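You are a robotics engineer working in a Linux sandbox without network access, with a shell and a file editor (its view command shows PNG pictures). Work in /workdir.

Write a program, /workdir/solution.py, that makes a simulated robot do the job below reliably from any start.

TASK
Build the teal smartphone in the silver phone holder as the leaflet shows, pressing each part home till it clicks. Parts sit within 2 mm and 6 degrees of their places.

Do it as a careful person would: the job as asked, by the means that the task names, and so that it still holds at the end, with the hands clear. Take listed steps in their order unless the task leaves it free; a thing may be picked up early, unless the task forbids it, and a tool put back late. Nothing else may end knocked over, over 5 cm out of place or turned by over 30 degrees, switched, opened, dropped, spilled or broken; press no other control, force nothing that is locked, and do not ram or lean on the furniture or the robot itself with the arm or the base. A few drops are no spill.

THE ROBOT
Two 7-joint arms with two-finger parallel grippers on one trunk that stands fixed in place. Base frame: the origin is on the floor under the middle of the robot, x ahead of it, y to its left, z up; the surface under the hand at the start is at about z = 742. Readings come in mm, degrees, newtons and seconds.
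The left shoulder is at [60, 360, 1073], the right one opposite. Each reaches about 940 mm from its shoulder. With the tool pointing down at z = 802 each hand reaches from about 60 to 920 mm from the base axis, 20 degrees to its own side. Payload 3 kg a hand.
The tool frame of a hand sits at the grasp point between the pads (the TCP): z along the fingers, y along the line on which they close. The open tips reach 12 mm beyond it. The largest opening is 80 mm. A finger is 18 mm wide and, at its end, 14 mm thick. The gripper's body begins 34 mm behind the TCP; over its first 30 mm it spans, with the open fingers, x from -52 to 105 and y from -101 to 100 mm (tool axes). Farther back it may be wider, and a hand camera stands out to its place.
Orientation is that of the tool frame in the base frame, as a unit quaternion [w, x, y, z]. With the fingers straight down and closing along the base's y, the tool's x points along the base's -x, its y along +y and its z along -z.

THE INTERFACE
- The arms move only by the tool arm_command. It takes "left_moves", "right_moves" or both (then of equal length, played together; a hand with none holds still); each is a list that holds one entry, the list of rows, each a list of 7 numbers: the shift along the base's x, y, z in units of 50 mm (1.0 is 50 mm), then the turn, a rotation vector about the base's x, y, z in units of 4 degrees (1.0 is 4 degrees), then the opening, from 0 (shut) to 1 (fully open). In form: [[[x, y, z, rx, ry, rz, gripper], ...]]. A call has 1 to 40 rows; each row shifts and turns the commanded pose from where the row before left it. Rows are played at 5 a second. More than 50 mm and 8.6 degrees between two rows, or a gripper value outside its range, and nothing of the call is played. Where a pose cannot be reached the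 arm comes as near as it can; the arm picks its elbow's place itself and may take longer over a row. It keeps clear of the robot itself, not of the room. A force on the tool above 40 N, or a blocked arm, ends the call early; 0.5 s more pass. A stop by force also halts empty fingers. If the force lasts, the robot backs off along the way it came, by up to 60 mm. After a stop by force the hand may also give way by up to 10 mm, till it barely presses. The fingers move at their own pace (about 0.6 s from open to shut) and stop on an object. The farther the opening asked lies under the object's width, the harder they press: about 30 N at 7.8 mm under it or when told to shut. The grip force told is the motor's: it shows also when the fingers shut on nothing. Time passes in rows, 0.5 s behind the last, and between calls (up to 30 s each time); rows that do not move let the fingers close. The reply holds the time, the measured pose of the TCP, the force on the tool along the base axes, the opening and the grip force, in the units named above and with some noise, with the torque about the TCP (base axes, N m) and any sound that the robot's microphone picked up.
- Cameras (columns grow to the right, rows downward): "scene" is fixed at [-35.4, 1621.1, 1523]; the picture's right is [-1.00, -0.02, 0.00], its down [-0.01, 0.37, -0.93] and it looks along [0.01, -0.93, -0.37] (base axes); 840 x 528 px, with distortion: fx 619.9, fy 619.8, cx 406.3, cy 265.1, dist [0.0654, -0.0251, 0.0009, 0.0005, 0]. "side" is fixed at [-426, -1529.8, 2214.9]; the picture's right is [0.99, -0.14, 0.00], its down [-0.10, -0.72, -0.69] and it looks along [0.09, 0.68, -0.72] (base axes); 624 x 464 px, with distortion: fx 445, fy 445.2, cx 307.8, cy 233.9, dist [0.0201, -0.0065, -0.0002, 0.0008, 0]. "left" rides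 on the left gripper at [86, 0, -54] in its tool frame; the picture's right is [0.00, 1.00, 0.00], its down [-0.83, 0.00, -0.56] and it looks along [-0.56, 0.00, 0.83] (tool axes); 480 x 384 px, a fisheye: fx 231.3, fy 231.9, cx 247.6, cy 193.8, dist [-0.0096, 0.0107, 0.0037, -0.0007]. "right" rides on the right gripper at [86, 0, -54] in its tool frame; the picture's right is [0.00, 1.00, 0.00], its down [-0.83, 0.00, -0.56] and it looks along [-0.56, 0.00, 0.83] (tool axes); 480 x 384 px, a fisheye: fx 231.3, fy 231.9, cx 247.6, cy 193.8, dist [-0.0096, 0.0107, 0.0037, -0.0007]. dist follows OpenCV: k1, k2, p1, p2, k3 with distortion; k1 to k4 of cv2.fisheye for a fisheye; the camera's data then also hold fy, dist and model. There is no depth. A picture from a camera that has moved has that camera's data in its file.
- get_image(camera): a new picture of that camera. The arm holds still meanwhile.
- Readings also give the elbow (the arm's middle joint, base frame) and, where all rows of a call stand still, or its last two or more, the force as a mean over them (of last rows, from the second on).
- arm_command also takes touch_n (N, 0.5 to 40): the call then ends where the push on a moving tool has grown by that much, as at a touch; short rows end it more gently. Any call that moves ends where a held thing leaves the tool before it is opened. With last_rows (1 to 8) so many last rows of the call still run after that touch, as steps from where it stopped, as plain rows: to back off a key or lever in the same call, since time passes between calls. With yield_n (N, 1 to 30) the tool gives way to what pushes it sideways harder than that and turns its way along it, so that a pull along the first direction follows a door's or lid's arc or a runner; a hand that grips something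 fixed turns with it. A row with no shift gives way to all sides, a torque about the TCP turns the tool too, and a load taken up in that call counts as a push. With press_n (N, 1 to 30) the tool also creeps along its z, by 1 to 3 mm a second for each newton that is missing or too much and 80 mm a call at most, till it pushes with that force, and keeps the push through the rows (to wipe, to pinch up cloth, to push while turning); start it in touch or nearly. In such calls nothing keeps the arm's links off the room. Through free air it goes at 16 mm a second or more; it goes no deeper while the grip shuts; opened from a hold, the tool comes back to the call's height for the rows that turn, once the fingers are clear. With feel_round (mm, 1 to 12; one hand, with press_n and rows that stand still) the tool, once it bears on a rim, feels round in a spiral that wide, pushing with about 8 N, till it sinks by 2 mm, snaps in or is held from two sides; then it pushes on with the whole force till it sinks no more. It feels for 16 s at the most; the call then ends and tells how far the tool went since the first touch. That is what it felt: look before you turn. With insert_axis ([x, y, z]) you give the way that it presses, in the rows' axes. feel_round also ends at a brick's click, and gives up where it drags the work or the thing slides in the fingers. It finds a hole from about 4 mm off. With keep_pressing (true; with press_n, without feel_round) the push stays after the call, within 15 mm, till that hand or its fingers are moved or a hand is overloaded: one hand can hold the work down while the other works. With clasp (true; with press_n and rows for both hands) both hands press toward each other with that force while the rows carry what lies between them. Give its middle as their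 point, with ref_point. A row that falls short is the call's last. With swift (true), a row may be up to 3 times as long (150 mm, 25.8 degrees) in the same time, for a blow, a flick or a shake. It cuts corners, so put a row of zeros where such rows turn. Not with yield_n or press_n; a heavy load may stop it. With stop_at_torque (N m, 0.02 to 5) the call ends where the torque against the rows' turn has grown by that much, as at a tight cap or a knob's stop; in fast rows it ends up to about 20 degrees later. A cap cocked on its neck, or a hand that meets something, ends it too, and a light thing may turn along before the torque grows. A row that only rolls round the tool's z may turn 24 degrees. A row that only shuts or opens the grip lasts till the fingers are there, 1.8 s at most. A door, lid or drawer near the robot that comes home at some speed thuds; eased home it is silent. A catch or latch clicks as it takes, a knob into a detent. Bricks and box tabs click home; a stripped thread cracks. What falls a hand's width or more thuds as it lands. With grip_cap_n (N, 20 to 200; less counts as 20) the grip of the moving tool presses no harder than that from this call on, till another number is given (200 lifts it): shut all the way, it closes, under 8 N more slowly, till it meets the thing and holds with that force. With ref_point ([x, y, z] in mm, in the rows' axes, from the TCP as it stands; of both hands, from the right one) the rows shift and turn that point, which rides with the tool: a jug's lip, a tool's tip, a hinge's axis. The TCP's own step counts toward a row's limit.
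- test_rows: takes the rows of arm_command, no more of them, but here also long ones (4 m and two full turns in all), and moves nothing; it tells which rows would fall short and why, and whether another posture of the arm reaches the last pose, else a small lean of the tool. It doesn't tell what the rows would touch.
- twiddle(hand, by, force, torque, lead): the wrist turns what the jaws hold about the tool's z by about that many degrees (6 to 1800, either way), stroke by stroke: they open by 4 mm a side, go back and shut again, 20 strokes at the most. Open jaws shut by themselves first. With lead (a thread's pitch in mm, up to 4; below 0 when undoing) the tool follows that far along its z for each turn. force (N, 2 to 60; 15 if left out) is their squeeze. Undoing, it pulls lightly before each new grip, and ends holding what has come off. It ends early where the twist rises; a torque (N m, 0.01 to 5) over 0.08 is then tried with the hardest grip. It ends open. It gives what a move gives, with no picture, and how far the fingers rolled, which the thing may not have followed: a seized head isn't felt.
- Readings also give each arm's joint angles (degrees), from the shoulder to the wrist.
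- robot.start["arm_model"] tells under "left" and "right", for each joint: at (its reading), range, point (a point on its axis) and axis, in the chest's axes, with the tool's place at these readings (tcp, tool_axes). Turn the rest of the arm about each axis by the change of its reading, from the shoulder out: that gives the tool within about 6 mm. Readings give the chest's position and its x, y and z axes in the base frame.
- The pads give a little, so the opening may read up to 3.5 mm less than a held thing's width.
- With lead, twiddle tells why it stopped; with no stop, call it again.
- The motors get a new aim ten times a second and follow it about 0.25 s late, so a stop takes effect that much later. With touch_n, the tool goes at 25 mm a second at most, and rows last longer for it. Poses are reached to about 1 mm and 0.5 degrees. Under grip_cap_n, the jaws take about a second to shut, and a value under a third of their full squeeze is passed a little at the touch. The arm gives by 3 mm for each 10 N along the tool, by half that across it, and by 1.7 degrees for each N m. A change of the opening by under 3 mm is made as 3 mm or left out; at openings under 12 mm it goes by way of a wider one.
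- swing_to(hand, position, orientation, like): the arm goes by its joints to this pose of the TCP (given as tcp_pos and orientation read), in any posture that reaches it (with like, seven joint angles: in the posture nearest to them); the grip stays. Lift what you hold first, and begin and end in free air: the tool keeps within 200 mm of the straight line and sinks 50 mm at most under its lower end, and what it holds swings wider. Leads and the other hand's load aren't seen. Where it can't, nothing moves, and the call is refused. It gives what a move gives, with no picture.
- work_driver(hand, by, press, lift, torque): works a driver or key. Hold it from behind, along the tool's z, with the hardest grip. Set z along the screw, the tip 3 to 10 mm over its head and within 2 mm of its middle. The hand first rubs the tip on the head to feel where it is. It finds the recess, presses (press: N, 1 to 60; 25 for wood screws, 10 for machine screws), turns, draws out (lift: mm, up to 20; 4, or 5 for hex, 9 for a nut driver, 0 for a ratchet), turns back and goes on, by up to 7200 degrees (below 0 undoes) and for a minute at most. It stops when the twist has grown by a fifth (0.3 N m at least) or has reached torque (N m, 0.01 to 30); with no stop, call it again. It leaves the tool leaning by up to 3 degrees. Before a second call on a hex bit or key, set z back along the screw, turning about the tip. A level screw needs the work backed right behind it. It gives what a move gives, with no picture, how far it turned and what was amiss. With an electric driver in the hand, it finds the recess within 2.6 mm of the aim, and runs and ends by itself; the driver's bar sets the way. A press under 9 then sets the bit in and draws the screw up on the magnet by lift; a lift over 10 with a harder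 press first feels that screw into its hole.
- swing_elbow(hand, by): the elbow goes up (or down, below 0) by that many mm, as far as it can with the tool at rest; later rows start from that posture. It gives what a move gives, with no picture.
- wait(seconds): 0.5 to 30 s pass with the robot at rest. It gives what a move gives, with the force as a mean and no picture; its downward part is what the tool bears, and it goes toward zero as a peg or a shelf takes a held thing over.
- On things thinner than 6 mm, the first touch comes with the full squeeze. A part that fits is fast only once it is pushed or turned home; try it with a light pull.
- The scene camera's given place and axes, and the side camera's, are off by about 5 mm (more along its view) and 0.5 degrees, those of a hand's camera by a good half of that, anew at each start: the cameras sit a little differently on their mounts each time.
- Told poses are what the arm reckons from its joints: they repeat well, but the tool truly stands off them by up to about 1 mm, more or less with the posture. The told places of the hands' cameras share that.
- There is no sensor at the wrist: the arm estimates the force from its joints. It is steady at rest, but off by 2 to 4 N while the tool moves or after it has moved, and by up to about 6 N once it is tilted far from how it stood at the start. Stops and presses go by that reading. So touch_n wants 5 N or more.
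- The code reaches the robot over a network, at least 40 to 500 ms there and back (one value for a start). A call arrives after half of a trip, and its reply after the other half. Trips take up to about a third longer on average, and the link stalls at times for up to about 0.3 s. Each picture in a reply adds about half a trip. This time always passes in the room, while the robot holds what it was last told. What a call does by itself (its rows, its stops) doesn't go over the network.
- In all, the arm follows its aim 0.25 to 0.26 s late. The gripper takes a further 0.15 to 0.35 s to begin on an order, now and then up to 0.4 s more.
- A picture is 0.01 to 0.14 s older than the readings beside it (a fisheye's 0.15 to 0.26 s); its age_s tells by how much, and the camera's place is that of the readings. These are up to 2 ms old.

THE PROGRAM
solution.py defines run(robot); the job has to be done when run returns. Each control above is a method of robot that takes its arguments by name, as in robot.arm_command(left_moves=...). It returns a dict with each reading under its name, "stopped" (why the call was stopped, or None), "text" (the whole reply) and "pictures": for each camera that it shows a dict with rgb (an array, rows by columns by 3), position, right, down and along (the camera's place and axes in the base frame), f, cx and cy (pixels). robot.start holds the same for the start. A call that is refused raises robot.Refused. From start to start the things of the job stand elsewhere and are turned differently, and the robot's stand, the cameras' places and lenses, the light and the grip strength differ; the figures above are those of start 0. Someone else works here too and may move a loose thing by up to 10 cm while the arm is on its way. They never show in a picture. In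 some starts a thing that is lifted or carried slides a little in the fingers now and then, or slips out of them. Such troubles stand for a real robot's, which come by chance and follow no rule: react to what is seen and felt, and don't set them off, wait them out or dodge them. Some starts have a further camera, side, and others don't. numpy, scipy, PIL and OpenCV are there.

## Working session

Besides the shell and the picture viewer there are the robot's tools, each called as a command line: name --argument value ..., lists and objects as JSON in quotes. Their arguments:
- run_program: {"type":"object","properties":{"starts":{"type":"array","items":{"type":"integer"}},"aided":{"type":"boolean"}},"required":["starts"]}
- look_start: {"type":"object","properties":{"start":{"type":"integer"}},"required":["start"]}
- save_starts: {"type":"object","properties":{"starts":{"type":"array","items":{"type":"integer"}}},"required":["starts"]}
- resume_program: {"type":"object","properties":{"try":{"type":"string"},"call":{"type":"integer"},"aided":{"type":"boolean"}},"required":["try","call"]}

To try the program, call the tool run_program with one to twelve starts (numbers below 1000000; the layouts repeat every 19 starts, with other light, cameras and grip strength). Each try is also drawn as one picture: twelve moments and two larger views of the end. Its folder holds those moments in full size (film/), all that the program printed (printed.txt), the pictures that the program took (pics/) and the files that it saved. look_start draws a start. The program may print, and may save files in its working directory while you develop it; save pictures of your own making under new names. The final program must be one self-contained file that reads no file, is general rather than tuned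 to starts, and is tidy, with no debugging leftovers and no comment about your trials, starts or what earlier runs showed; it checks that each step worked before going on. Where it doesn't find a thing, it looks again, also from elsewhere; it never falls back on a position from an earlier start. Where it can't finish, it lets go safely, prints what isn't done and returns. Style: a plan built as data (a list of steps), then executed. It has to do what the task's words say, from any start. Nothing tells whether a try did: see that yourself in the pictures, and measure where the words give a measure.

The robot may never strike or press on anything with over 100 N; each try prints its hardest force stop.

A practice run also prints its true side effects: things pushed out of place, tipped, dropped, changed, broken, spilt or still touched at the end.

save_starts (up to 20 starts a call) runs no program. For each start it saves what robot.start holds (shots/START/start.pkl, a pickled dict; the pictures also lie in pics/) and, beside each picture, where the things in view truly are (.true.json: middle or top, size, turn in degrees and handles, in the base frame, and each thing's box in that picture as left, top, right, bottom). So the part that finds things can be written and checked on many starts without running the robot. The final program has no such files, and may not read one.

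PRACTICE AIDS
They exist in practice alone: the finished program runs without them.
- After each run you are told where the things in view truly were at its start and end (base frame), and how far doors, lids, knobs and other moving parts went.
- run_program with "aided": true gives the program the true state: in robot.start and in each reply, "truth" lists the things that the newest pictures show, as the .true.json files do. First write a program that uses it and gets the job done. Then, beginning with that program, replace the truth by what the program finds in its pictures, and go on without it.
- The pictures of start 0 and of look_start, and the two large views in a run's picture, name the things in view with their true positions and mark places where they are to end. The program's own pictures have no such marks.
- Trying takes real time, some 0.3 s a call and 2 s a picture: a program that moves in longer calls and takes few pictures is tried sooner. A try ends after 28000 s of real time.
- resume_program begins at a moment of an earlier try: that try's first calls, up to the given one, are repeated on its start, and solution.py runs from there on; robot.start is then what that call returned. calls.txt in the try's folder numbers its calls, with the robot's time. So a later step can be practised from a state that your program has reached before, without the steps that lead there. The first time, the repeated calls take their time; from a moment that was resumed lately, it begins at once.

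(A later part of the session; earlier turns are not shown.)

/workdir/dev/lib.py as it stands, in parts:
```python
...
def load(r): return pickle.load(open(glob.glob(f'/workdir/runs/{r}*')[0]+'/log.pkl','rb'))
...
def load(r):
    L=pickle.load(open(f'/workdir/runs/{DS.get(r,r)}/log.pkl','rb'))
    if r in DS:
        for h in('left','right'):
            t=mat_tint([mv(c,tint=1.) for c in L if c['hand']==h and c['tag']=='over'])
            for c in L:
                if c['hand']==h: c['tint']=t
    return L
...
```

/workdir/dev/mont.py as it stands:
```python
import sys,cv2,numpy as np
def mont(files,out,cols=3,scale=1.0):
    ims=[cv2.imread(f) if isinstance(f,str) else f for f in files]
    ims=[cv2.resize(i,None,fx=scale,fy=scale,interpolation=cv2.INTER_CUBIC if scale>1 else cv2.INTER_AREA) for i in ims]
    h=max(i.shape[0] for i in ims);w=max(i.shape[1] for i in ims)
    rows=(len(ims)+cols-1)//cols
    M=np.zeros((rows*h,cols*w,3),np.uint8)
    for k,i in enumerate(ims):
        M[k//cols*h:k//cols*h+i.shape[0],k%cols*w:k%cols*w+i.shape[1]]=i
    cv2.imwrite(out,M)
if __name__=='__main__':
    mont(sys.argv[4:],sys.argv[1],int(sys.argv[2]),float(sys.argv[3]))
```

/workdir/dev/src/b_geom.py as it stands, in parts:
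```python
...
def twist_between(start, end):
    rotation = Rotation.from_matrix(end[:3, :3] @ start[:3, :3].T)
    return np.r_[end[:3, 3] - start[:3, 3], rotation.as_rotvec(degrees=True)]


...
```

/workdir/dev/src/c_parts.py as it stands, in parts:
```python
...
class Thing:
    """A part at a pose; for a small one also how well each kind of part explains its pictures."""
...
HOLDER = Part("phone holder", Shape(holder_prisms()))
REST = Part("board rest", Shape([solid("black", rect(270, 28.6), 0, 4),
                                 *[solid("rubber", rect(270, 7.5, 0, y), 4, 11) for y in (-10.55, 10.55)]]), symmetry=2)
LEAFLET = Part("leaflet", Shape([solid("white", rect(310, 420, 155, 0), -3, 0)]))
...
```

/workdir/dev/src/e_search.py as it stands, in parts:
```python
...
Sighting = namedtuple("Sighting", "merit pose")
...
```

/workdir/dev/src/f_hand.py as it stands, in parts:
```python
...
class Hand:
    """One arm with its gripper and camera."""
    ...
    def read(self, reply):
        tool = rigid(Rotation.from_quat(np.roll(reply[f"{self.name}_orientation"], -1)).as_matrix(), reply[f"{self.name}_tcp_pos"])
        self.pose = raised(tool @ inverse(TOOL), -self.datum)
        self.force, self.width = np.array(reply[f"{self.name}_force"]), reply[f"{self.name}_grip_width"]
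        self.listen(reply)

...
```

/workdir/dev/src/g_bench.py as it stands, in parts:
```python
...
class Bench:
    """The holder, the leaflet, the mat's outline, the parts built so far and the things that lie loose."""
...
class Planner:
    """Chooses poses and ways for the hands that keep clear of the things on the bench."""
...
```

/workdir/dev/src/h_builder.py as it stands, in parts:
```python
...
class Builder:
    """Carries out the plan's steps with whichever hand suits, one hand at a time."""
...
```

```bash
cd /workdir; ls runs | tail -12; cat dev/evs.sh; cat runs/018_start8/events.txt | cut -c1-230
```

```text
016_start15
016_start17
016_start3
016_start5
016_start8
016_start9
017_start0
017_start3
018_start14
018_start2
018_start5
018_start8
# brief view of events: everything but routine lines
grep -vE '^[0-9]+ +(sink|phone|press|seek|datum)' $1/events.txt | grep -vE 'measure.*True \[[^]]*\] \[' | cut -c1-${2:-200}
10 cal left [-2.91 -0.68  1.11 -0.21  0.15  0.26] [581.2, -31.0, 742.0, -90.1, 0.0] [749.7, -29.1, 742.0, -0.1, 58.0]
16 cal right [-0.44  3.77 -0.99 -0.35  0.01 -0.17] [580.4, -30.3, 742.0, -89.8, 0.0] [749.7, -29.1, 742.0, -0.1, 58.0]
31   seek back cover [475.0, 282.0, 742.0, 47.1, 0.0]
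31   seek phone frame [443.5, 69.1, 742.0, 151.4, 0.0]
31   seek board rest [623.3, 193.8, 742.0, 83.5, 0.0]
31   seek main board [623.4, 193.5, 753.0, -96.3, 0.0]
31   seek battery [632.9, 283.0, 753.0, -96.4, 0.0]
31   seek charging board [510.1, -169.4, 742.0, -101.1, 0.0]
31   gather [('lens c', 543.0, 49.0, 1.09), ('lens c', 637.0, -154.0, 1.35), ('finger', 540.0, 89.0, 1.54), ('headph', 653.0, -213.0, 1.56), ('wide c', 657.0, -369.0, 1.59), ('lens c', 594.0, -348.0, 1.5), ('main c', 652.0, -298.0
31    sink 11.7/-1 10.8/-1 9.3/-0 8.2/-0 7.3/0 5.7/-0 5.7/2 5.6/5 5.6/10 xy [-0.4 -0.3] F [-1. -0.]
31 datum left -0.4
31    sink 12.9/-0 11.6/-1 10.4/-1 9.6/-0 8.5/-1 7.1/-1 5.7/-1 5.6/1 5.6/6 xy [-0.3  0.2] F [-1. -0.]
31 datum right -0.4
31 == phone frame t 247.5 real 216 n 100
33   measure right phone  > phone frame True [-3.06, 1.4, 0.0] [442.8, 69.6, 742.4, 151.6, 0.0] ([443.0, 70.0], 742.0, 151.0, 0)
33    sink 3.6/-0 2.1/1 0.8/-1 -0.3/-0 xy [0.1 0.1] F [-0. -0.]
33   pick phone frame cost 0.3 hold [0.0, 0.0, 1.3, -90.0, 0.0] seatyaw -90 60.0 68.0 w 58.8
35    phone [-0.19 -0.18  0.04] []
35    hold [-0.35  0.38  0.03 -0.    0.03 -0.08]
35    sink 3.7/-1 2.7/-0 1.7/1 0.4/1 0.3/1 0.1/2 xy [0.3 0.3] F [-2.  0.]
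37    phone [-0.02  0.45 -0.24] []
37   measure right phone  > phone frame True [0.12, 1.4, 0.33] ('SEAT', [0.2, 0.4, 0.3, 0.2, 0.1], 'off 0.47') ([580.0, -30.0], 756.0, -90.0, 0)
37   press [0.0, 0.0, 3.3, 90.0, 0.0] 0
37    sink 5.3/-0 4.0/-0 3.1/1 3.0/5 2.9/10 xy [ 0.2 -0.3] F [-3. -1.]
37 == charging board t 325.6 real 264 n 148
39   measure right chargi > charging board True [0.33, 1.52, 0.0] [510.0, -169.3, 742.0, -101.2, 0.0] ([510.0, -169.0], 742.0, -101.0, 0)
39    sink 3.9/1 2.8/-0 1.3/-0 0.4/-1 -0.2/1 xy [0.2 0.2] F [-1.  0.]
39   pick charging board cost 0.0 hold [0.0, -4.4, 3.1, 180.0, 0.0] seatyaw 180 12.4 20.4 w 11.8
41    phone [-0.75 -0.23  0.05] [ 0.34 -0.07  0.16]
41    hold [-1.68 -0.   -0.01 -0.    0.    0.14]
41    sink 3.5/0 2.3/0 1.2/1 0.2/1 0.0/3 xy [0.2 0. ] F [ 0. -0.]
43    phone [0.76 0.73 0.16] [ 0.27  0.3  -0.1 ]
43   measure right chargi > charging board True [0.0, 1.29, 0.45] ('SEAT', [0.4, -1.0, 1.3, 0.1, 0.1], 'off 1.11') ([524.0, -30.0], 760.0, -90.0, 0)
43   press [0.0, -4.4, 5.4, 180.0, 0.0] 0
43    sink 5.3/-2 4.5/-1 4.4/0 4.3/3 4.2/8 4.1/10 3.1/12snap xy [ 0.4 -0.3] F [-1. -2.]
43 == main board t 392.5 real 308 n 193
45   measure left main b > main board True [0.45, 1.34, 0.01] [623.1, 193.3, 753.3, -96.6, 0.0] ([622.0, 194.0], 753.0, -96.0, 0)
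45    sink 3.9/-0 2.8/-0 2.0/-0 0.7/0 -0.2/0 xy [0.  0.2] F [0. 0.]
45   pick main board cost 0.2 hold [0.5, -10.0, 3.2, 0.0, 0.0] seatyaw 0 14.0 22.0 w 12.8
47    phone [ 0.51 -1.36 -0.34] [ 0.17  0.25 -0.09]
47    hold [ 0.97  1.05  0.    0.    0.   -0.02]
47    sink 3.5/-0 2.6/0 1.5/0 0.3/1 -0.3/2 xy [0.5 0.1] F [-2. -2.]
49    phone [0.37 0.35 0.02] [ 0.15  0.31 -0.05]
49   measure left main b > main board True [0.06, 1.35, 0.27] ('SEAT', [-0.4, -0.0, 1.5, 0.3, 0.2], 'off 0.37') ([616.0, -29.0], 760.0, -90.0, 0)
49   press [0.5, -10.0, 6.0, -0.0, 0.0] 0
49    sink 5.5/-0 4.2/0 4.1/1 4.0/4 3.9/8 3.7/12 3.2/14 2.9/18snap xy [ 0.3 -0.6] F [-3.  3.]
49 == earpiece t 477.2 real 357 n 245
51   measure right earpie > earpiece True [1.85, -0.57, 0.0] [450.8, -335.5, 742.0, 102.6, 0.0] ([450.0, -335.0], 742.0, 102.0, 0)
51    sink 11.5/-0 9.8/1 8.9/1 8.0/0 6.3/-0 5.5/0 4.3/1 4.1/3 4.1/7 xy [0.2 0. ] F [-0. -1.]
51   pick earpiece cost 0.8 hold [0.0, 0.0, 2.1, 0.0, 0.0] seatyaw 180 7.4 15.4 w 6.0
53    phone [-0.55  0.79  0.33] [ 0.12  0.51 -0.08]
53    hold [ 1.9  -0.12 -0.    0.    0.   -0.  ]
53    sink 3.9/1 2.8/0 1.9/0 0.5/-0 -0.6/0 xy [0.5 0.4] F [-1.  0.]
55    phone [ 0.29 -0.97  0.09] [ 0.21  0.4  -0.23]
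55   measure right earpie > earpiece True [1.81, -0.35, 0.3] ('SEAT', [0.2, 0.2, 1.6, -178.7, 0.1], 'off 0.31') ([643.0, -30.0], 760.0, 90.0, 0)
55   press [0.0, -19.3, 6.0, 180.0, 0.0] 24.5
55    sink 3.4/8 3.2/12 2.9/16 2.9/19 2.8/23 2.8/26 2.7/30 2.7/34 2.5/37snap xy [0.5 0.9] F [-3. -2.]
55 == radio shield t 571.2 real 409 n 304
57   measure right radio  > radio shield True [1.33, 0.88, 0.11] [529.0, -86.2, 742.0, 32.5, 0.0] ([529.0, -86.0], 742.0, 32.0, 0)
57    sink 9.6/-0 8.5/-1 7.2/1 6.0/0 5.2/1 4.3/4 4.2/7 xy [-0.6  0.2] F [-5. -0.]
57   pick radio shield cost 3.4 hold [-3.0, -5.2, 0.4, 60.0, 0.0] seatyaw False 18.3 26.3 w 11.8
58    sink 10.7/-0 9.5/0 8.2/1 6.9/1 5.7/1 5.0/1 4.3/0 4.1/6 xy [ 0.2 -0.3] F [-3. -2.]
58   put down [520.9, -130.5, 787.0, 116.4, 0.1]
60   measure right radio  > radio shield True [1.56, 1.07, 0.0] [517.5, -122.9, 742.0, 28.8, 0.0] ([517.0, -123.0], 742.0, 29.0, 0)
60    sink 9.8/0 8.5/-0 7.4/0 6.3/-1 4.8/-0 4.0/3 4.0/6 xy [-0.1 -0.5] F [-1. -2.]
60   pick radio shield cost 0.2 hold [-1.0, 0.0, 1.3, 0.0, 0.0] seatyaw 180 14.0 22.0 w 12.8
62    phone [-1.03  0.28 -0.04] [ 0.09  0.15 -0.12]
62    hold [ 1.52  0.15  0.   -0.   -0.   -0.  ]
62    sink 3.6/0 2.2/1 1.3/1 0.3/1 -0.3/2 xy [-0.2  0.7] F [1. 3.]
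64    phone [ 0.65  0.25 -0.01] [ 0.11  0.04 -0.08]
64   measure right radio  > radio shield True [1.64, 1.29, 0.37] ('SEAT', [-0.4, -0.3, 1.7, 179.5, 0.3], 'off 0.50') ([606.0, -46.0], 762.0, 90.0, 0)
64   press [1.5, -0.0, 4.1, 180.0, 0.0] 0
64    sink 5.2/-1 4.2/-0 4.1/2 4.0/4 3.8/8 3.8/12 2.7/14snap xy [0.6 0.2] F [-2. -1.]
64 == processor shield t 701.3 real 480 n 393
66   gather [('proces', 396.0, -64.0, 1.42)]
66   measure right proces > radio shield False [-7.02, -11.39, -11.41] [423.3, -131.9, 743.0, 23.6, 0.0] ([606.0, -46.0], 761.0, 90.0, 0)
71   measure right proces > processor shield True [1.54, 0.79, 0.0] [396.6, -64.6, 742.0, 125.6, 0.0] ([396.0, -64.0], 742.0, -54.0, 0)
71    sink 9.8/0 8.7/0 7.2/0 6.3/-1 4.6/0 4.1/2 4.1/8 xy [-0.3  0.1] F [-4. -2.]
71   pick processor shield cost 0.1 hold [0.0, 0.0, 1.3, 0.0, 0.0] seatyaw 180 14.0 22.0 w 12.8
73    phone [-0.12 -0.02  0.01] [ 0.13 -0.05 -0.05]
73    hold [ 1.93 -0.04  0.   -0.   -0.    0.  ]
73    sink 4.2/-0 2.8/0 1.6/1 0.5/0 -0.1/1 xy [-0.1  0.1] F [-0. -2.]
75    phone [ 0.4  -0.14 -0.08] [ 0.16 -0.15 -0.03]
75   measure right proces > processor shield True [1.5, 0.85, 0.56] ('SEAT', [0.4, 0.4, 1.4, -179.9, 0.3], 'off 0.53') ([606.0, -15.0], 762.0, -90.0, 0)
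75   press [0.0, 0.0, 4.1, 180.0, 0.0] 0
75    sink 5.6/-1 4.2/-1 4.2/2 4.1/4 4.0/6 3.8/10 3.7/13 2.7/17snap xy [0.2 0. ] F [-5. -2.]
75 == wide camera t 804.3 real 540 n 456
77   measure right wide c > wide camera True [-0.22, 1.64, 0.0] [656.1, -369.1, 742.0, 20.8, 0.0] ([656.0, -369.0], 742.0, 18.0, 0)
77    sink 10.5/0 8.5/0 7.5/-0 6.6/0 5.5/0 4.3/0 4.2/3 4.2/4 4.2/8 xy [ 0.  -0.3] F [ 1. -2.]
77   pick wide camera cost 0.2 hold [0.0, 0.0, 1.3, 0.0, 0.0] seatyaw 90 11.0 19.0 w 9.8
79    phone [ 0.33  0.43 -0.04] [ 0.21 -0.19  0.01]
79    hold [ 1.56  0.06 -0.   -0.    0.    0.  ]
79    sink 3.8/0 2.4/1 1.4/1 -0.0/0 xy [0.2 0.1] F [ 0. -0.]
81    phone [-0.72 -0.26  0.07] [ 0.19 -0.2   0.02]
81   measure right wide c > wide camera True [-9.5, 1.58, 0.04] ('SEAT', [0.1, -0.5, 1.7, 93.1, 0.2], 'off 0.50') ([626.0, -30.0], 762.0, -1.0, 0)
81   press [0.0, -0.0, 6.1, 180.0, 0.0] 0
81    sink 5.6/0 4.9/0 4.0/0 4.0/4 3.8/8 3.6/12 2.7/14snap xy [ 0.5 -0.1] F [-2. -1.]
81 == main camera t 889.6 real 586 n 514
83   measure right main c > main camera True [0.06, 1.73, 0.0] [651.3, -297.5, 742.0, -8.0, 0.0] ([651.0, -297.0], 742.0, 81.0, 0)
83    sink 11.2/1 10.0/1 8.6/2 7.4/2 6.2/2 5.4/1 4.3/2 4.1/4 4.1/8 xy [0.  0.4] F [-1.  4.]
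83   pick main camera cost 1.8 hold [0.0, 3.2, 3.7, 90.0, 0.0] seatyaw 180 13.0 21.0 w 11.8
85    phone [-0.48 -0.03 -0.04] [ 0.09 -0.19 -0.01]
85    hold [ 0.34 -0.22 -0.    0.    0.   -0.  ]
85    sink 4.3/0 3.3/0 1.8/-0 0.9/1 -0.1/0 xy [-0.1  0.2] F [1. 2.]
87    phone [0.46 0.03 0.02] [ 0.08 -0.25 -0.03]
87   measure right main c > main camera True [-7.04, 1.72, 0.17] ('SEAT', [0.2, 0.0, 1.6, 92.0, 0.4], 'off 0.25') ([626.0, -14.0], 762.0, 90.0, 0)
87   press [-0.0, 0.0, 6.8, 180.0, 0.0] 0
87    sink 5.5/0 4.1/1 3.7/2 3.6/5 3.5/9 3.4/12 2.2/14snap xy [0.5 0.5] F [-1. -1.]
87 == zoom camera t 975.1 real 633 n 569
89   measure right zoom c > zoom camera True [1.72, 0.77, 0.0] [714.5, -172.8, 742.0, 43.4, 0.0] ([714.0, -173.0], 742.0, 42.0, 0)
89    sink 10.8/-0 9.6/-0 8.5/-0 7.4/-0 6.4/0 5.1/-1 4.2/0 4.2/3 4.2/6 xy [-0.   0.2] F [-3. -2.]
89   pick zoom camera cost 2.1 hold [0.0, 0.0, 0.4, -30.0, 0.0] seatyaw False 17.6 25.6 w 15.5
90    sink 10.4/1 9.6/0 8.4/1 7.7/1 6.1/1 5.0/2 3.9/1 4.0/4 3.9/7 xy [-0.3  0.5] F [-3.  0.]
90   put down [540.3, -150.3, 787.5, -21.6, 0.1]
92   measure right zoom c > zoom camera True [1.7, 0.8, 0.0] [539.8, -149.6, 742.0, 7.1, 0.0] ([540.0, -150.0], 742.0, 7.0, 0)
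92    sink 12.5/0 10.9/0 9.9/1 9.0/2 7.5/0 6.5/1 4.9/0 4.4/2 4.4/6 xy [-0.  -0.6] F [-2. -2.]
92   pick zoom camera cost 1.7 hold [-3.2, 0.0, 3.7, 0.0, 0.0] seatyaw 180 14.0 22.0 w 12.8
94    phone [-0.23  0.06 -0.09] [-0.01 -0.15 -0.04]
94    hold [ 0.29 -0.14 -0.   -0.    0.    0.  ]
94    sink 3.8/-0 2.9/-0 1.7/1 0.8/-0 -0.0/1 xy [0.  0.2] F [1. 1.]
96    phone [ 0.28 -0.25 -0.06] [-0.   -0.14 -0.02]
96   measure right zoom c > zoom camera True [1.59, 0.93, 0.31] ('SEAT', [0.2, 0.1, 1.1, -179.5, 0.5], 'off 0.25') ([627.0, -47.0], 762.0, 90.0, 0)
96   press [0.0, 0.0, 6.8, 180.0, 0.0] 0
96    sink 4.9/-0 3.9/1 3.8/3 3.6/5 3.5/9 3.3/13 2.3/15snap xy [0.4 0.7] F [-2.  1.]
96 == loudspeaker t 1114.5 real 707 n 667
98   measure right loudsp > loudspeaker True [1.57, 0.51, 0.0] [589.9, -182.2, 742.0, 160.9, 0.0] ([590.0, -182.0], 742.0, 159.0, 0)
98    sink 11.1/-0 10.0/0 9.1/-1 8.0/0 6.9/0 5.6/0 4.5/1 4.1/3 4.1/6 xy [0.  0.4] F [-1. -1.]
98   pick loudspeaker cost 0.1 hold [0.0, 0.0, 1.3, 180.0, 0.0] seatyaw 180 15.0 23.0 w 13.8
100    phone [-0.06  0.5   0.11] [ 0.12 -0.18  0.01]
100    hold [-0.37 -0.1  -0.   -0.    0.   -0.  ]
100    sink 4.3/0 2.9/-0 1.7/-0 0.4/0 -0.2/0 xy [-0.3  0. ] F [1. 2.]
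102    phone [0.12 0.06 0.  ] [ 0.25 -0.23  0.02]
102   measure right loudsp > loudspeaker True [1.68, 0.53, 0.32] ('SEAT', [0.2, -0.2, 1.7, 1.0, 0.5], 'off 0.29') ([525.0, -16.0], 762.0, -90.0, 0)
102   press [0.0, 0.0, 6.1, 180.0, 0.0] 0
102    sink 5.1/-0 4.3/0 4.2/2 4.0/5 3.8/9 3.2/13 2.4/14snap xy [0.  0.1] F [-2. -1.]
102 == vibration unit t 1197.5 real 752 n 724
104   measure left vibrat > vibration unit True [1.66, -0.03, 0.02] [588.2, 29.9, 742.0, 58.0, 0.0] ([587.0, 31.0], 742.0, 59.0, 0)
104    sink 9.9/0 8.5/1 7.6/1 6.6/1 5.5/1 4.2/2 4.1/4 4.1/9 xy [0.3 0.5] F [-3.  4.]
104   pick vibration unit cost 1.1 hold [0.0, 0.0, 0.4, -150.0, 0.0] seatyaw False 16.1 24.1 w 13.8
105    sink 10.9/0 9.9/-0 8.3/-1 7.3/-0 6.4/-0 4.7/-1 4.1/-0 4.1/2 4.0/7 xy [ 0.2 -0.1] F [-0.  1.]
105   put down [479.7, 90.2, 786.8, -32.9, 0.3]
107   measure left vibrat > vibration unit True [1.77, 0.03, 0.0] [481.7, 89.6, 742.0, 117.3, 0.0] ([481.0, 90.0], 742.0, 117.0, 0)
107    sink 10.5/1 9.5/1 7.8/1 6.8/2 5.4/1 4.4/1 4.2/4 4.2/6 xy [ 0.2 -0.2] F [ 1. -0.]
107   pick vibration unit cost 1.0 hold [-4.5, 0.0, 1.3, 180.0, 0.0] seatyaw 0 14.0 22.0 w 12.8
109    phone [ 0.55 -1.36 -0.22] [ 0.31 -0.35  0.06]
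109    hold [ 0.5   0.53  0.    0.   -0.    0.  ]
109    sink 3.9/-0 3.0/0 1.8/0 0.0/1 xy [0.2 0.2] F [-1.  0.]
111    phone [0.12 0.65 0.  ] [ 0.46 -0.2  -0.07]
111   measure left vibrat > vibration unit True [1.65, 0.19, 0.37] ('SEAT', [-0.2, 0.1, 1.6, 179.5, 0.4], 'off 0.21') ([526.0, -39.0], 762.0, 90.0, 0)
111   press [-0.0, 0.0, 4.9, 0.0, 0.0] 0
111    sink 5.5/0 4.4/-0 4.2/2 4.2/5 4.0/8 3.8/13 2.8/16snap xy [-0.6 -0.9] F [-4.  1.]
111 == headphone port t 1341.5 real 828 n 816
113   measure right headph > headphone port True [1.74, -0.23, 0.0] [652.1, -212.1, 742.0, 57.4, 0.0] ([652.0, -212.0], 742.0, 57.0, 0)
113    sink 10.1/-1 9.2/-1 8.3/-1 7.1/-1 5.9/-1 4.6/-0 4.2/1 4.2/5 4.2/9 xy [0.1 0.1] F [-4. -2.]
113   pick headphone port cost 0.6 hold [-4.5, 0.0, 1.3, 0.0, 0.0] seatyaw 180 13.0 21.0 w 11.8
115    phone [-1.09  0.58  0.29] [ 0.5   0.31 -0.22]
115    hold [ 0.15 -0.15 -0.    0.   -0.   -0.  ]
115    sink 3.7/-1 3.0/-1 1.8/-1 0.5/-1 0.4/-1 -0.0/0 xy [0.1 0.4] F [0. 2.]
117    phone [0.27 0.02 0.  ] [ 0.5   0.41 -0.13]
117   measure right headph > headphone port True [1.61, 0.41, 0.65] ('SEAT', [0.2, 0.2, 1.6, -178.7, 0.2], 'off 0.29') ([526.0, -50.0], 762.0, 90.0, 0)
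117   press [0.0, -0.0, 5.4, 180.0, 0.0] 0
117    sink 5.4/-0 4.4/-0 4.1/4 4.0/7 3.7/11 2.5/13snap xy [0.1 0.2] F [-3. -2.]
117 == battery t 1434.3 real 878 n 876
119   measure left batter > battery True [0.65, 0.94, -0.01] [633.1, 283.1, 753.1, -96.4, 0.0] ([632.0, 283.0], 753.0, -96.0, 0)
119    sink 4.9/-0 3.8/0 2.8/0 1.4/0 0.3/1 -0.8/1 xy [-0.3  0. ] F [1. 0.]
119   pick battery cost 0.6 hold [0.0, 0.0, 2.6, 90.0, 0.0] seatyaw 90 52.0 60.0 w 51.0
121    phone [ 0.58 -0.91 -0.21] [0.53 0.28 0.43]
121    hold [ 1.61 -0.21  0.01 -0.   -0.   -0.03]
121    sink 3.5/0 2.2/1 1.2/1 0.3/1 0.3/1 0.0/3 xy [-0.1  0.2] F [-1. -1.]
123    phone [ 0.11 -0.03 -0.2 ] [0.5  0.18 0.35]
123   measure left batter > battery True [-2.15, 1.11, 0.4] ('SEAT', [0.1, -2.2, 1.3, 0.7, 0.4], 'off 2.21') ([564.0, -30.0], 760.0, -89.0, 1)
123    sink 4.5/-0 3.2/0 2.1/0 1.0/0 0.1/1 xy [-0.7 -0.2] F [0. 1.]
123   pick battery cost 0.8 hold [0.0, 0.0, 2.6, 90.0, 0.0] seatyaw 90 52.0 60.0 w 51.0
125    phone [0.04 0.39 0.16] [0.53 0.12 0.38]
125    hold [ 1.96 -0.2  -0.    0.    0.01 -0.7 ]
125    sink 4.0/0 2.4/0 1.3/1 -0.0/1 xy [ 0.4 -0.4] F [-1.  0.]
127    phone [-0.62 -0.46 -0.18] [ 0.4  -0.    0.31]
127   measure left batter > battery True [0.4, 1.14, 0.41] ('SEAT', [0.2, -0.2, 1.2, 0.8, 0.2], 'off 0.41') ([566.0, -31.0], 760.0, -89.0, 0)
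127   press [-0.0, 0.0, 6.0, -0.0, 0.0] 0
127    sink 5.2/0 4.1/2 4.1/4 4.0/5 3.9/10 3.8/13 3.7/18 2.9/21snap xy [0.9 0. ] F [-1.  2.]
127 == back cover t 1563.5 real 949 n 962
129   measure left back c > back cover True [0.41, 1.27, 0.0] [474.9, 281.6, 742.7, 47.0, 0.0] ([474.0, 282.0], 742.0, 47.0, 0)
129    sink 9.3/0 7.5/0 6.2/-0 4.9/0 4.0/1 2.5/1 1.3/1 0.4/1 -0.5/1 xy [-0.8 -0.2] F [-0.  0.]
129   pick back cover cost 0.3 hold [0.0, -4.0, 3.0, -90.0, 0.0] seatyaw -90 60.0 68.0 w 59.2
131    phone [-0.48 -0.46 -0.31] [ 0.32 -0.12  0.49]
131    hold [-0.73  0.88  0.06  0.01  0.04 -0.08]
131    sink 3.1/0 2.0/1 0.9/1 0.1/2 xy [-0.4  0.4] F [ 1. -1.]
133    phone [1.13 0.69 0.41] [ 1.01 -0.48  0.58]
133   measure left back c > back cover True [0.0, 1.2, -0.34] ('SEAT', [-0.7, -0.6, 1.7, -0.4, 0.1], 'off 0.99') ([581.0, -30.0], 760.0, -90.0, 0)
133   press [0.0, -4.0, 10.0, 90.0, 0.0] 0
133    sink 5.2/0 4.7/2 4.6/5 4.6/7 4.5/11 4.3/15 4.2/19 3.1/22snap xy [-0.1 -0.5] F [-4.  3.]
133 == lens cap t 1649.3 real 1002 n 1017
135   measure right lens c > lens cap True [0.25, 1.83, 0.0] [594.2, -348.0, 742.0, -6.2, 0.0] ([593.0, -348.0], 742.0, -127.0, 0)
135    sink 9.1/0 8.1/0 6.8/0 5.4/0 4.2/1 4.1/3 4.1/6 xy [0.  0.2] F [-3. -0.]
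135   pick lens cap cost 0.1 hold [0.0, 0.0, 1.3, 45.0, 0.0] seatyaw 165 12 20.0 w 10.5
137    phone [-1.32  0.74  0.25] [0.27 0.66 0.18]
137    hold [ 1.14  0.27 -0.   -0.    0.    0.  ]
137    sink 4.2/-1 3.3/-0 1.3/1 0.6/1 0.5/1 0.4/3 0.2/3 xy [0.5 0.1] F [0. 0.]
139    phone [ 0.76 -0.27 -0.03] [0.23 0.1  0.13]
139   measure right lens c > lens cap True [0.0, 1.65, 0.06] ('SEAT', [0.5, 0.3, 3.1, 140.6, 0.2], 'off 0.57') ([627.0, -31.0], 771.0, -91.0, 0)
139   press [0.0, 0.0, 3.8, 180.0, 0.0] 0
139    sink 5.0/0 5.0/2 4.8/5 4.6/10 4.6/11 4.4/14 3.4/16snap xy [-0.3  0.1] F [-5. -2.]
139 == lens cap t 1734.6 real 1049 n 1070
141   measure right lens c > lens cap True [0.3, 1.8, 0.0] [636.9, -153.6, 742.0, 1.3, 0.0] ([636.0, -154.0], 742.0, 24.0, 0)
141    sink 8.9/0 7.7/0 6.3/-1 5.3/-1 4.4/-1 4.2/1 4.2/4 4.2/10 xy [0.4 0.1] F [2. 1.]
141   pick lens cap cost 0.3 hold [0.3, 1.0, 1.3, 75.0, 0.0] seatyaw 180 12 20.0 w 9.5
143    phone [-0.32  0.01  0.09] [ 0.19 -0.01  0.11]
143    hold [ 0.34 -0.06 -0.   -0.    0.    0.  ]
143    sink 2.6/-0 1.7/-0 0.7/-0 0.5/1 0.5/2 0.4/4 0.4/4 0.4/4 0.3/5 xy [0.2 0.1] F [0. 0.]
145    phone [ 0.43  0.12 -0.06] [ 0.17 -0.06  0.16]
145   measure right lens c > lens cap True [-8.26, 1.67, 0.1] ('SEAT', [0.5, 0.3, 2.5, 121.3, 0.4], 'off 0.56') ([627.0, -15.0], 771.0, 39.0, 0)
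145   press [-1.5, 0.0, 3.8, 180.0, 0.0] 0
145    sink 5.4/-1 4.9/1 5.0/3 4.9/4 4.7/9 4.5/12 3.5/14snap xy [0.4 0.6] F [-3. -2.]
145 == lens cap t 1826.0 real 1103 n 1134
147   measure right lens c > lens cap True [0.26, 1.6, 0.0] [542.3, 50.1, 742.0, 31.7, 0.0] ([542.0, 50.0], 742.0, 28.0, 0)
147    sink 9.2/1 8.1/0 6.7/1 5.8/0 4.4/1 4.3/3 4.3/6 xy [-0.1 -0.4] F [-1. -2.]
147   pick lens cap cost 0.3 hold [-0.7, -0.7, 1.3, 45.0, 0.0] seatyaw 180 12 20.0 w 10.2
149    phone [-0.27 -0.07 -0.01] [0.2  0.23 0.04]
149    hold [ 1.33 -0.38  0.   -0.   -0.   -0.  ]
149    sink 4.1/-0 2.8/-2 1.7/-1 0.9/0 0.8/1 0.7/3 0.7/3 0.6/6 xy [0.  0.2] F [-1.  2.]
151    phone [ 0.18 -0.02 -0.05] [0.2  0.21 0.05]
151   measure right lens c > lens cap True [0.0, 1.66, 0.18] ('SEAT', [0.7, 0.1, 2.5, 134.4, 0.4], 'off 0.69') ([627.0, -47.0], 771.0, 43.0, 0)
151   press [1.5, -0.0, 3.8, 180.0, 0.0] 0
151    sink 5.6/-0 5.1/1 4.9/4 4.7/10 4.6/10 4.3/14 3.2/15snap xy [0.3 0.6] F [-4. -2.]
151 == fingerprint reader t 1909.5 real 1152 n 1193
153   measure right finger > fingerprint reader True [-0.01, 1.68, 0.0] [539.1, 89.5, 742.0, 33.4, 0.0] ([539.0, 89.0], 742.0, 22.0, 0)
153    sink 9.8/-0 8.4/1 7.4/0 6.5/0 4.3/-0 4.2/2 4.2/4 4.2/5 xy [0.6 0. ] F [0. 0.]
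153   pick fingerprint reader cost 0.2 hold [0.0, 0.0, 1.3, 60.0, 0.0] seatyaw 135 15 23.0 w 12.5
155    phone [-0.18  0.17  0.06] [ 0.11  0.25 -0.03]
155    hold [ 1.59 -0.2   0.   -0.    0.   -0.  ]
155    sink 4.1/1 2.8/0 1.9/1 0.8/3 0.7/4 0.6/8 xy [0.2 0.2] F [-2. -1.]
157    phone [ 0.1  -0.09 -0.06] [-0.04  0.04  0.02]
157   measure right finger > fingerprint reader True [-2.33, 1.74, -0.08] ('SEAT', [0.2, -0.7, 2.4, 80.9, 0.1], 'off 0.74') ([595.0, -30.0], 771.0, -26.0, 0)
157   press [0.0, 0.0, 3.7, 180.0, 0.0] 0
157    sink 5.0/-0 4.9/2 4.8/4 4.6/8 4.4/12 3.3/16snap xy [0.7 0.1] F [-2. -3.]
```

```bash
cd /workdir; for r in runs/017_start* runs/018_start*; do echo "## $r"; awk '/== earpiece/{f=1} /== radio/{f=0} f' $r/events.txt | grep -E 'press|sink|measure|heard|!' | head -24 | cut -c1-220; done
```

```text
## runs/017_start0
53   measure right earpie > earpiece True [1.66, -0.3, 0.0] [647.4, -241.7, 742.0, 135.6, 0.0] ([647.0, -242.0], 742.0, 136.0, 0)
53    sink 9.7/-0 9.0/-1 7.9/-1 6.5/-1 5.2/-1 4.3/-0 4.1/2 4.1/4 4.1/9 xy [-0.4  0.3] F [-2. -1.]
54    sink 3.5/-0 2.5/-0 1.5/0 0.6/2 0.5/3 0.4/4 0.2/7 xy [ 0.7 -0. ] F [-1. -0.]
56   measure right earpie > earpiece True [1.65, -0.14, 0.21] ('SEAT', [-0.0, 0.7, 1.0, 179.0, 0.2], 'off 0.73') ([693.0, -79.0], 760.0, 90.0, 0)
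56   press [0.0, -19.2, 6.0, 180.0, 0.0] 24.5
56    sink 4.1/4 3.7/8 3.6/12 3.5/16 3.2/20 3.1/22 3.0/25 3.0/28 2.7/31snap xy [0.3 0.1] F [-2. -1.]
## runs/017_start3
48   measure right earpie > earpiece True [1.89, -0.02, 0.0] [401.2, -118.4, 742.0, -1.5, 0.0] ([400.0, -118.0], 742.0, -2.0, 0)
48    sink 11.5/0 10.6/0 9.1/1 7.6/0 6.8/-1 5.1/-2 4.2/-1 3.7/2 3.6/6 xy [ 0.1 -0.6] F [-3. -3.]
49   ! check_hold it slid in the fingers
49    sink 10.4/-0 9.6/-0 8.3/-1 7.0/-1 5.9/-1 5.0/-0 3.6/-0 3.8/1 3.7/6 xy [0.2 0.3] F [-3.  1.]
51   measure right earpie > earpiece True [1.87, -0.36, 0.0] [511.1, 19.5, 742.0, -4.9, 0.0] ([510.0, 20.0], 742.0, -5.0, 0)
51    sink 10.1/-1 9.3/-1 7.6/-1 6.4/-0 5.2/-0 4.1/-0 3.8/2 3.7/5 3.7/10 xy [0.1 0.3] F [-2. -2.]
52    sink 3.8/0 2.5/0 1.9/0 0.4/0 -0.4/0 xy [0.7 0.2] F [ 5. -0.]
54   measure right earpie > earpiece True [1.75, -0.11, 0.2] ('SEAT', [0.2, 0.4, 1.5, 0.1, 0.3], 'off 0.42') ([593.0, -80.0], 760.0, -90.0, 0)
54   press [-0.0, -19.3, 6.0, 180.0, 0.0] 24.5
54    sink 4.5/-1 3.8/1 3.7/3 3.5/5 3.0/9 2.7/14 2.7/17 2.6/20 2.2/25snap xy [0.8 0.7] F [-2. -2.]
## runs/018_start14
56   measure left earpie > earpiece True [1.79, -0.36, 0.0] [546.7, -157.3, 742.0, 22.7, 0.0] ([546.0, -159.0], 742.0, -157.0, 0)
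56    sink 10.5/0 8.6/1 7.4/0 6.2/1 5.2/1 4.2/1 3.4/2 3.4/5 3.4/9 xy [0.  0.3] F [-2.  5.]
58    sink 3.6/-1 2.7/-1 1.2/-1 -0.1/0 xy [-0.4 -0. ] F [-1. -2.]
60   measure left earpie > earpiece True [1.69, -0.48, 0.2] ('SEAT', [-0.3, 0.0, 1.7, 179.4, 0.3], 'off 0.29') ([593.0, -30.0], 760.0, -90.0, 0)
60   press [0.0, -19.3, 6.0, -0.0, 0.0] 24.5
60   ! move the left hand was stopped: stopped in row 1 (left hand): the force on the tool passed its limit at 40 N (the readings are from after the stop); the commanded pose is now the measured one
60   ! sink the left hand was stopped: stopped in row 1 (left hand): the force on the tool passed its limit at 40 N (the readings are from after the stop); the commanded pose is now the measured one
62   measure left earpie > earpiece True [1.74, -0.36, 0.4] ('SEAT', [-0.1, 0.1, 0.3, 179.8, 0.3], 'off 0.11') ([593.0, -30.0], 759.0, -90.0, 0)
62   press [0.0, -19.2, 6.0, 0.0, 0.0] 24.5
62   ! move the left hand was stopped: stopped in row 1 (left hand): the force on the tool passed its limit at 40 N (the readings are from after the stop); the commanded pose is now the measured one
62   ! sink the left hand was stopped: stopped in row 1 (left hand): the force on the tool passed its limit at 40 N (the readings are from after the stop); the commanded pose is now the measured one
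64   measure left earpie > earpiece True [1.73, -0.27, 0.43] ('SEAT', [0.1, -0.1, 0.4, -179.2, 0.3], 'off 0.17') ([593.0, -30.0], 759.0, -90.0, 0)
64   press [0.0, -19.3, 6.0, 0.0, 0.0] 24.5
64   ! move the left hand was stopped: stopped in row 1 (left hand): the force on the tool passed its limit at 42 N (the readings are from after the stop); the commanded pose is now the measured one
64   ! sink the left hand was stopped: stopped in row 1 (left hand): the force on the tool passed its limit at 42 N (the readings are from after the stop); the commanded pose is now the measured one
66   measure left earpie > earpiece True [1.73, -0.45, 0.41] ('SEAT', [-0.1, -0.1, 0.3, 179.6, 0.2], 'off 0.13') ([593.0, -30.0], 759.0, -90.0, 0)
66   press [0.0, -19.3, 6.0, -0.0, 0.0] 24.5
66    sink 2.0/10 1.9/14 1.9/17 1.8/21 1.8/26 1.7/31 1.7/31 1.7/35 2.0/38 xy [ 0.3 -0.4] F [-1.  2.]
68   measure left earpie > earpiece True [1.73, 0.05, 0.45] ('SEAT', [-0.0, 0.0, 0.2, 179.6, 0.3], 'off 0.06') ([592.0, -29.0], 759.0, -90.0, 0)
68    sink 3.5/1 2.7/1 1.7/1 0.5/1 -0.5/1 xy [ 0.3 -0.4] F [0. 2.]
68   ! move the left hand was stopped: stopped in row 3 (left hand): the held thing left the tool; the commanded pose is now the measured one
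68   ! pick the left hand was stopped: stopped in row 3 (left hand): the held thing left the tool; the commanded pose is now the measured one
70   measure left earpie > earpiece False [0.45, -0.41, -0.59] ('SEAT', [1.8, 0.9, 0.3, -179.3, 0.0], 'off 1.96') ([594.0, -36.0], 763.0, -93.0, 2)
630   measure right earpie > earpiece False [0.0, 0.0, 0.0] [876.5, -244.2, 742.0, 0.0, 0.0] 
## runs/018_start2
51   measure right earpie > earpiece True [1.87, -0.2, 0.0] [493.6, 2.8, 742.0, 97.3, 0.0] ([493.0, 2.0], 742.0, -83.0, 0)
51    sink 10.1/0 8.9/0 7.8/-0 6.5/-1 5.5/-1 4.3/-1 4.0/1 4.0/3 4.1/5 xy [0.  0.4] F [-2.  1.]
53    sink 4.0/0 2.7/1 1.7/1 0.2/1 0.4/1 0.0/2 xy [ 0.1 -0. ] F [ 3. -0.]
55   measure right earpie > earpiece True [1.72, -0.14, 0.25] ('SEAT', [-0.1, 0.3, 1.5, 179.9, 0.1], 'off 0.28') ([743.0, -180.0], 760.0, -90.0, 0)
55   press [0.0, -19.2, 6.0, 180.0, 0.0] 24.5
55    sink 3.0/12 2.8/16 2.8/17 2.8/21 2.7/25 2.7/29 2.7/32 2.7/36 2.7/38 xy [ 0.9 -0.1] F [-3. -1.]
57   measure right earpie > earpiece True [1.67, -0.09, 0.31] ('SEAT', [0.2, -0.4, 1.6, -178.1, 0.1], 'off 0.49') ([742.0, -181.0], 760.0, -89.0, 0)
57    sink 3.9/0 2.9/1 1.9/1 0.8/1 -0.1/2 xy [-0.1  0.1] F [-0.  0.]
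59    sink 3.8/0 2.8/1 2.0/1 0.6/1 0.1/2 xy [ 0.3 -0.1] F [ 3. -2.]
61   measure right earpie > earpiece True [1.72, -0.15, 0.24] ('SEAT', [-0.1, 0.3, 1.5, 179.2, 0.0], 'off 0.33') ([743.0, -180.0], 760.0, -90.0, 0)
61   press [0.0, -19.2, 6.0, 180.0, 0.0] 24.5
61    sink 3.4/10 3.3/11 3.1/15 3.0/19 2.9/23 2.5/27 2.5/30 2.5/34 2.4/38 xy [1.2 0.4] F [-6. -3.]
63   measure right earpie > earpiece True [1.73, -0.18, 0.35] ('SEAT', [0.1, -0.6, 1.7, -179.7, 0.0], 'off 0.61') ([742.0, -180.0], 760.0, -91.0, 0)
63    sink 5.2/-0 3.9/0 2.5/0 1.3/1 0.0/1 xy [-0.  -0.2] F [-0. -2.]
65    sink 3.1/0 2.1/0 1.1/0 0.5/1 0.5/2 0.5/2 0.4/4 0.2/7 xy [ 0.  -0.2] F [-0. -1.]
67   measure right earpie > earpiece True [1.78, -0.17, 0.32] ('SEAT', [0.2, 0.1, 1.3, 178.0, 0.4], 'off 0.25') ([743.0, -180.0], 760.0, -92.0, 0)
67   press [0.0, -19.2, 6.0, 180.0, 0.0] 24.5
67    sink 3.9/5 3.5/8 3.3/11 3.2/14 3.0/18 2.7/21 2.7/25 2.6/28 2.4/31snap xy [1.1 0.3] F [-2. -2.]
## runs/018_start5
69   measure right earpie > earpiece True [1.87, -0.51, 0.0] [362.0, -449.2, 742.0, 32.1, 0.0] ([362.0, -449.0], 742.0, 33.0, 0)
69    sink 11.5/0 10.4/-1 9.4/-0 7.8/-1 6.8/-1 5.2/-1 4.8/1 4.8/6 xy [0.1 0.3] F [1. 2.]
71    sink 3.5/0 2.7/0 1.2/0 0.4/1 0.3/3 0.3/3 0.2/5 xy [0.2 0.2] F [-1. -1.]
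73   measure right earpie > earpiece True [1.77, -0.45, 0.26] ('SEAT', [-0.2, 0.0, 1.1, 179.3, 0.1], 'off 0.25') ([593.0, -179.0], 760.0, 90.0, 0)
73   press [0.0, -19.2, 6.0, 180.0, 0.0] 24.5
73    sink 5.3/0 4.8/2 4.6/5 4.2/10 4.1/12 3.9/17 3.7/22 3.4/24snap xy [0.8 0.4] F [-1. -1.]
## runs/018_start8
51   measure right earpie > earpiece True [1.85, -0.57, 0.0] [450.8, -335.5, 742.0, 102.6, 0.0] ([450.0, -335.0], 742.0, 102.0, 0)
51    sink 11.5/-0 9.8/1 8.9/1 8.0/0 6.3/-0 5.5/0 4.3/1 4.1/3 4.1/7 xy [0.2 0. ] F [-0. -1.]
53    sink 3.9/1 2.8/0 1.9/0 0.5/-0 -0.6/0 xy [0.5 0.4] F [-1.  0.]
55   measure right earpie > earpiece True [1.81, -0.35, 0.3] ('SEAT', [0.2, 0.2, 1.6, -178.7, 0.1], 'off 0.31') ([643.0, -30.0], 760.0, 90.0, 0)
55   press [0.0, -19.3, 6.0, 180.0, 0.0] 24.5
55    sink 3.4/8 3.2/12 2.9/16 2.9/19 2.8/23 2.8/26 2.7/30 2.7/34 2.5/37snap xy [0.5 0.9] F [-3. -2.]
```

```bash
cd /workdir; cat dev/lib.py; ls dev; ls; ls start0/pics; ls v
```

```text
import os; os.environ['OMP_NUM_THREADS']='1'; os.environ['OPENBLAS_NUM_THREADS']='1'
import pickle,time,sys,glob
for f in sorted(glob.glob('/workdir/dev/src/*.py')): exec(compile(open(f).read(),f,'exec'))
cv2.setNumThreads(1)
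from mont import mont
np.set_printoptions(suppress=True,linewidth=170)
def told(c):
    U,_,V=np.linalg.svd(np.array([c['right'],c['down'],c['along']]).T); return rigid(U@V,c['position'])
def mkv(c,X=np.eye(4),tint=1.):
    H=rigid(c['tcp'][1]@np.diag([-1.,1,-1]),c['tcp'][0])@pose(z=-12.5)
    return View(c,H,c['w'],X,tint)
def overlay(v,things,z=4,margin=12,backdrop=()):
    px=v.project(np.concatenate([t.points() for t in things])); lo=np.maximum(px.min(0).astype(int)-margin,0); hi=np.minimum(px.max(0).astype(int)+margin,(480,384))
    im=v.rgb[lo[1]:hi[1],lo[0]:hi[0]].copy(); im[~v.clear[lo[1]:hi[1],lo[0]:hi[0]]]*=.6
    im=cv2.resize(im,None,fx=z,fy=z,interpolation=cv2.INTER_CUBIC); im=(np.clip(im/255,0,1)**.7*290).clip(0,255).astype(np.uint8)[:,:,::-1].copy()
    cv,_=paint(things,backdrop,np.array(im.shape[1::-1]),lambda p:(v.project(p)-lo+.5)*z-.5,v.camera[:3,3])
    e=(cv!=np.roll(cv,1,0))|(cv!=np.roll(cv,1,1)); im[e]=im[e]*.4+np.array([0,0,255])*.6
    return im
def show(T): return np.r_[T[:3,3],yaw_of(T),tilt_of(T)].round(2)
def label(im,s): cv2.putText(im,s,(3,14),0,.45,(0,255,255),1); return im
def mv(c,X=None,tint=None): return View(c,c['H'],c['w'],c['X'] if X is None else X,c['tint'] if tint is None else tint)
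def load(r): return pickle.load(open(glob.glob(f'/workdir/runs/{r}*')[0]+'/log.pkl','rb'))
DS={2:'015_start2',6:'015_start6',**{s:f'016_start{s}' for s in(1,3,5,8,9,11,12,14,15,17)}}
def load(r):
    L=pickle.load(open(f'/workdir/runs/{DS.get(r,r)}/log.pkl','rb'))
    if r in DS:
        for h in('left','right'):
            t=mat_tint([mv(c,tint=1.) for c in L if c['hand']==h and c['tag']=='over'])
            for c in L:
                if c['hand']==h: c['tint']=t
    return L
PARTS={p.name:p for p in [s.part for s in build_plan()]+[REST,HOLDER]}; PARTS['slim battery']=BATTERY
def tthing(t):
    p=PARTS.get(t['name'])
    return p and Thing(p,pose(*t['centre'][:2],t['foot_top_z'][0],t['yaw']))
HP={2:(680,-180),6:(580,-180),1:(530,-130),3:(530,-80),5:(530,-180),8:(580,-30),9:(680,20),11:(680,-30),12:(580,-80),14:(530,-30),15:(680,-80),17:(630,-80)}
def holder(s): return Thing(HOLDER,pose(HP[s][0]+.4,HP[s][1],742,-90))
ba.py
base.py
cal6.pkl
cols.pkl
dims.pkl
dims.py
dims2.pkl
dims2.py
e1.py
e10.py
e11.py
e12.py
e13.py
e2.py
e3.py
e4.py
e5.py
e6.py
e7.py
e8.py
e9.py
ed.py
evs.sh
geo.py
grid.py
lg.py
lib.py
lib0.py
mech.py
mk.sh
models0.py
mont.py
old
ov.py
src
t1.py
t10.py
t11.py
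t12.py
t13.py
t14.py
t15.py
t16.py
t17.py
t18.py
t19.py
t2.py
t20.py
t21.py
t22.py
t3.py
t4.py
t5.py
t6.py
t7.py
t8.py
t9.py
tail_collect.py
tail_log.py
truth.pkl
dev
pics
runs
shots
solution.py
start0
v
000_left.json
000_left.png
000_right.json
000_right.png
000_scene.json
000_scene.png
000_side.json
000_side.png
a.png
b.png
```

```bash
cd /workdir; ls runs/018_start2 runs/018_start14; du -sh runs; sed -n 1,5p runs/018_start2/calls.txt | cut -c1-300; grep -n get_image runs/018_start2/calls.txt | sed -n 54,58p | cut -c1-200; cat dev/ed.py dev/mk.sh; df -h /workdir | tail -1
```

```text
runs/018_start14:
calls.txt
events.txt
film
film.png
log.pkl
pics
printed.txt
solution.py

runs/018_start2:
calls.txt
events.txt
film
film.png
log.pkl
pics
printed.txt
solution.py
1.9G	runs
1 0.8 s arm_command
2 1.7 s arm_command
3 3.6 s arm_command
4 3.7 s get_image
5 5.9 s arm_command
343:343 509.2 s get_image
346:346 514.1 s get_image
371:371 541.1 s get_image
374:374 546.1 s get_image
389:389 562.5 s get_image
def sub(f,a,b):
    f='/workdir/dev/src/'+f if '/' not in f else f; s=open(f).read(); assert s.count(a)==1,(f,a,s.count(a)); open(f,'w').write(s.replace(a,b))
def between(f,a,z,b):
    f='/workdir/dev/src/'+f if '/' not in f else f; s=open(f).read(); i=s.index(a); j=s.index(z,i) if z else len(s); open(f,'w').write(s[:i]+b+s[j:])
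cd /workdir/dev; cat src/*.py ${1:-tail_log.py} > ../solution.py; cd ..; python -c "import solution"
/dev/vda        252G  3.4G   78G   5% /
```

```bash
cd /workdir; cat > dev/tail_resume.py <<'EOF'

def restore(self):
    L=pickle.load(open('/workdir/runs/%s/log.pkl'%RUN,'rb')); c=L[K]; b=c['bench']
    P={p.name:p for p in [s.part for s in build_plan()]+[REST]}
    self.bench=Bench(Thing(HOLDER,b['holder']),Thing(LEAFLET,b['leaflet'])); self.bench.mat=b['mat']; self.planner=Planner(self.bench)
    self.bench.built=[Thing(P[n],T) for n,T in b['built']]
    self.bench.loose=[Thing(P[n],T,{P[k]:Sighting(*v) for k,v in m.items()}) for n,T,m in b['loose']]
    for h in self.hands:
        last=[x for x in L if x['hand']==h.name][-1]; h.correction,h.tint,h.datum=last['X'],last['tint'],last['datum']
        h.read(h.robot.start); h.aim=h.pose
        if h.name==c['hand']: self.hand=h
    self.sounds.clear(); self.sounds['snap']=max(len(b['built'])-1,0)
    n=len(b['built']); STATE['plan'][:]=STATE['plan'][n:n+NSTEPS]
Builder.prepare=restore
_bp=build_plan
def build_plan():
    p=_bp(); STATE.setdefault('plan',p); return p
EOF
cat > dev/x1.py <<'EOF'
RUN,K,NSTEPS='018_start2',54,1
_rd2=Hand.read
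def _rd3(self,reply):
    _rd2(self,reply)
    if 'trace' in STATE and STATE.get('pp'): print('%s'%twist_between(STATE['pp'][0],self.pose).round(2),self.force.round(0),np.round(reply[self.name+'_torque'],2),self.width,reply.get('heard'))
Hand.read=_rd3
_pp=Planner.press_pose
def pp(s,*a):
    r=_pp(s,*a); STATE['pp']=r; return r
Planner.press_pose=pp
ROUNDS_A_STEP=1
EOF
cat dev/tail_log.py dev/tail_resume.py dev/x1.py > /tmp/t.py; sh dev/mk.sh /tmp/t.py
```

```text
(no output)
```

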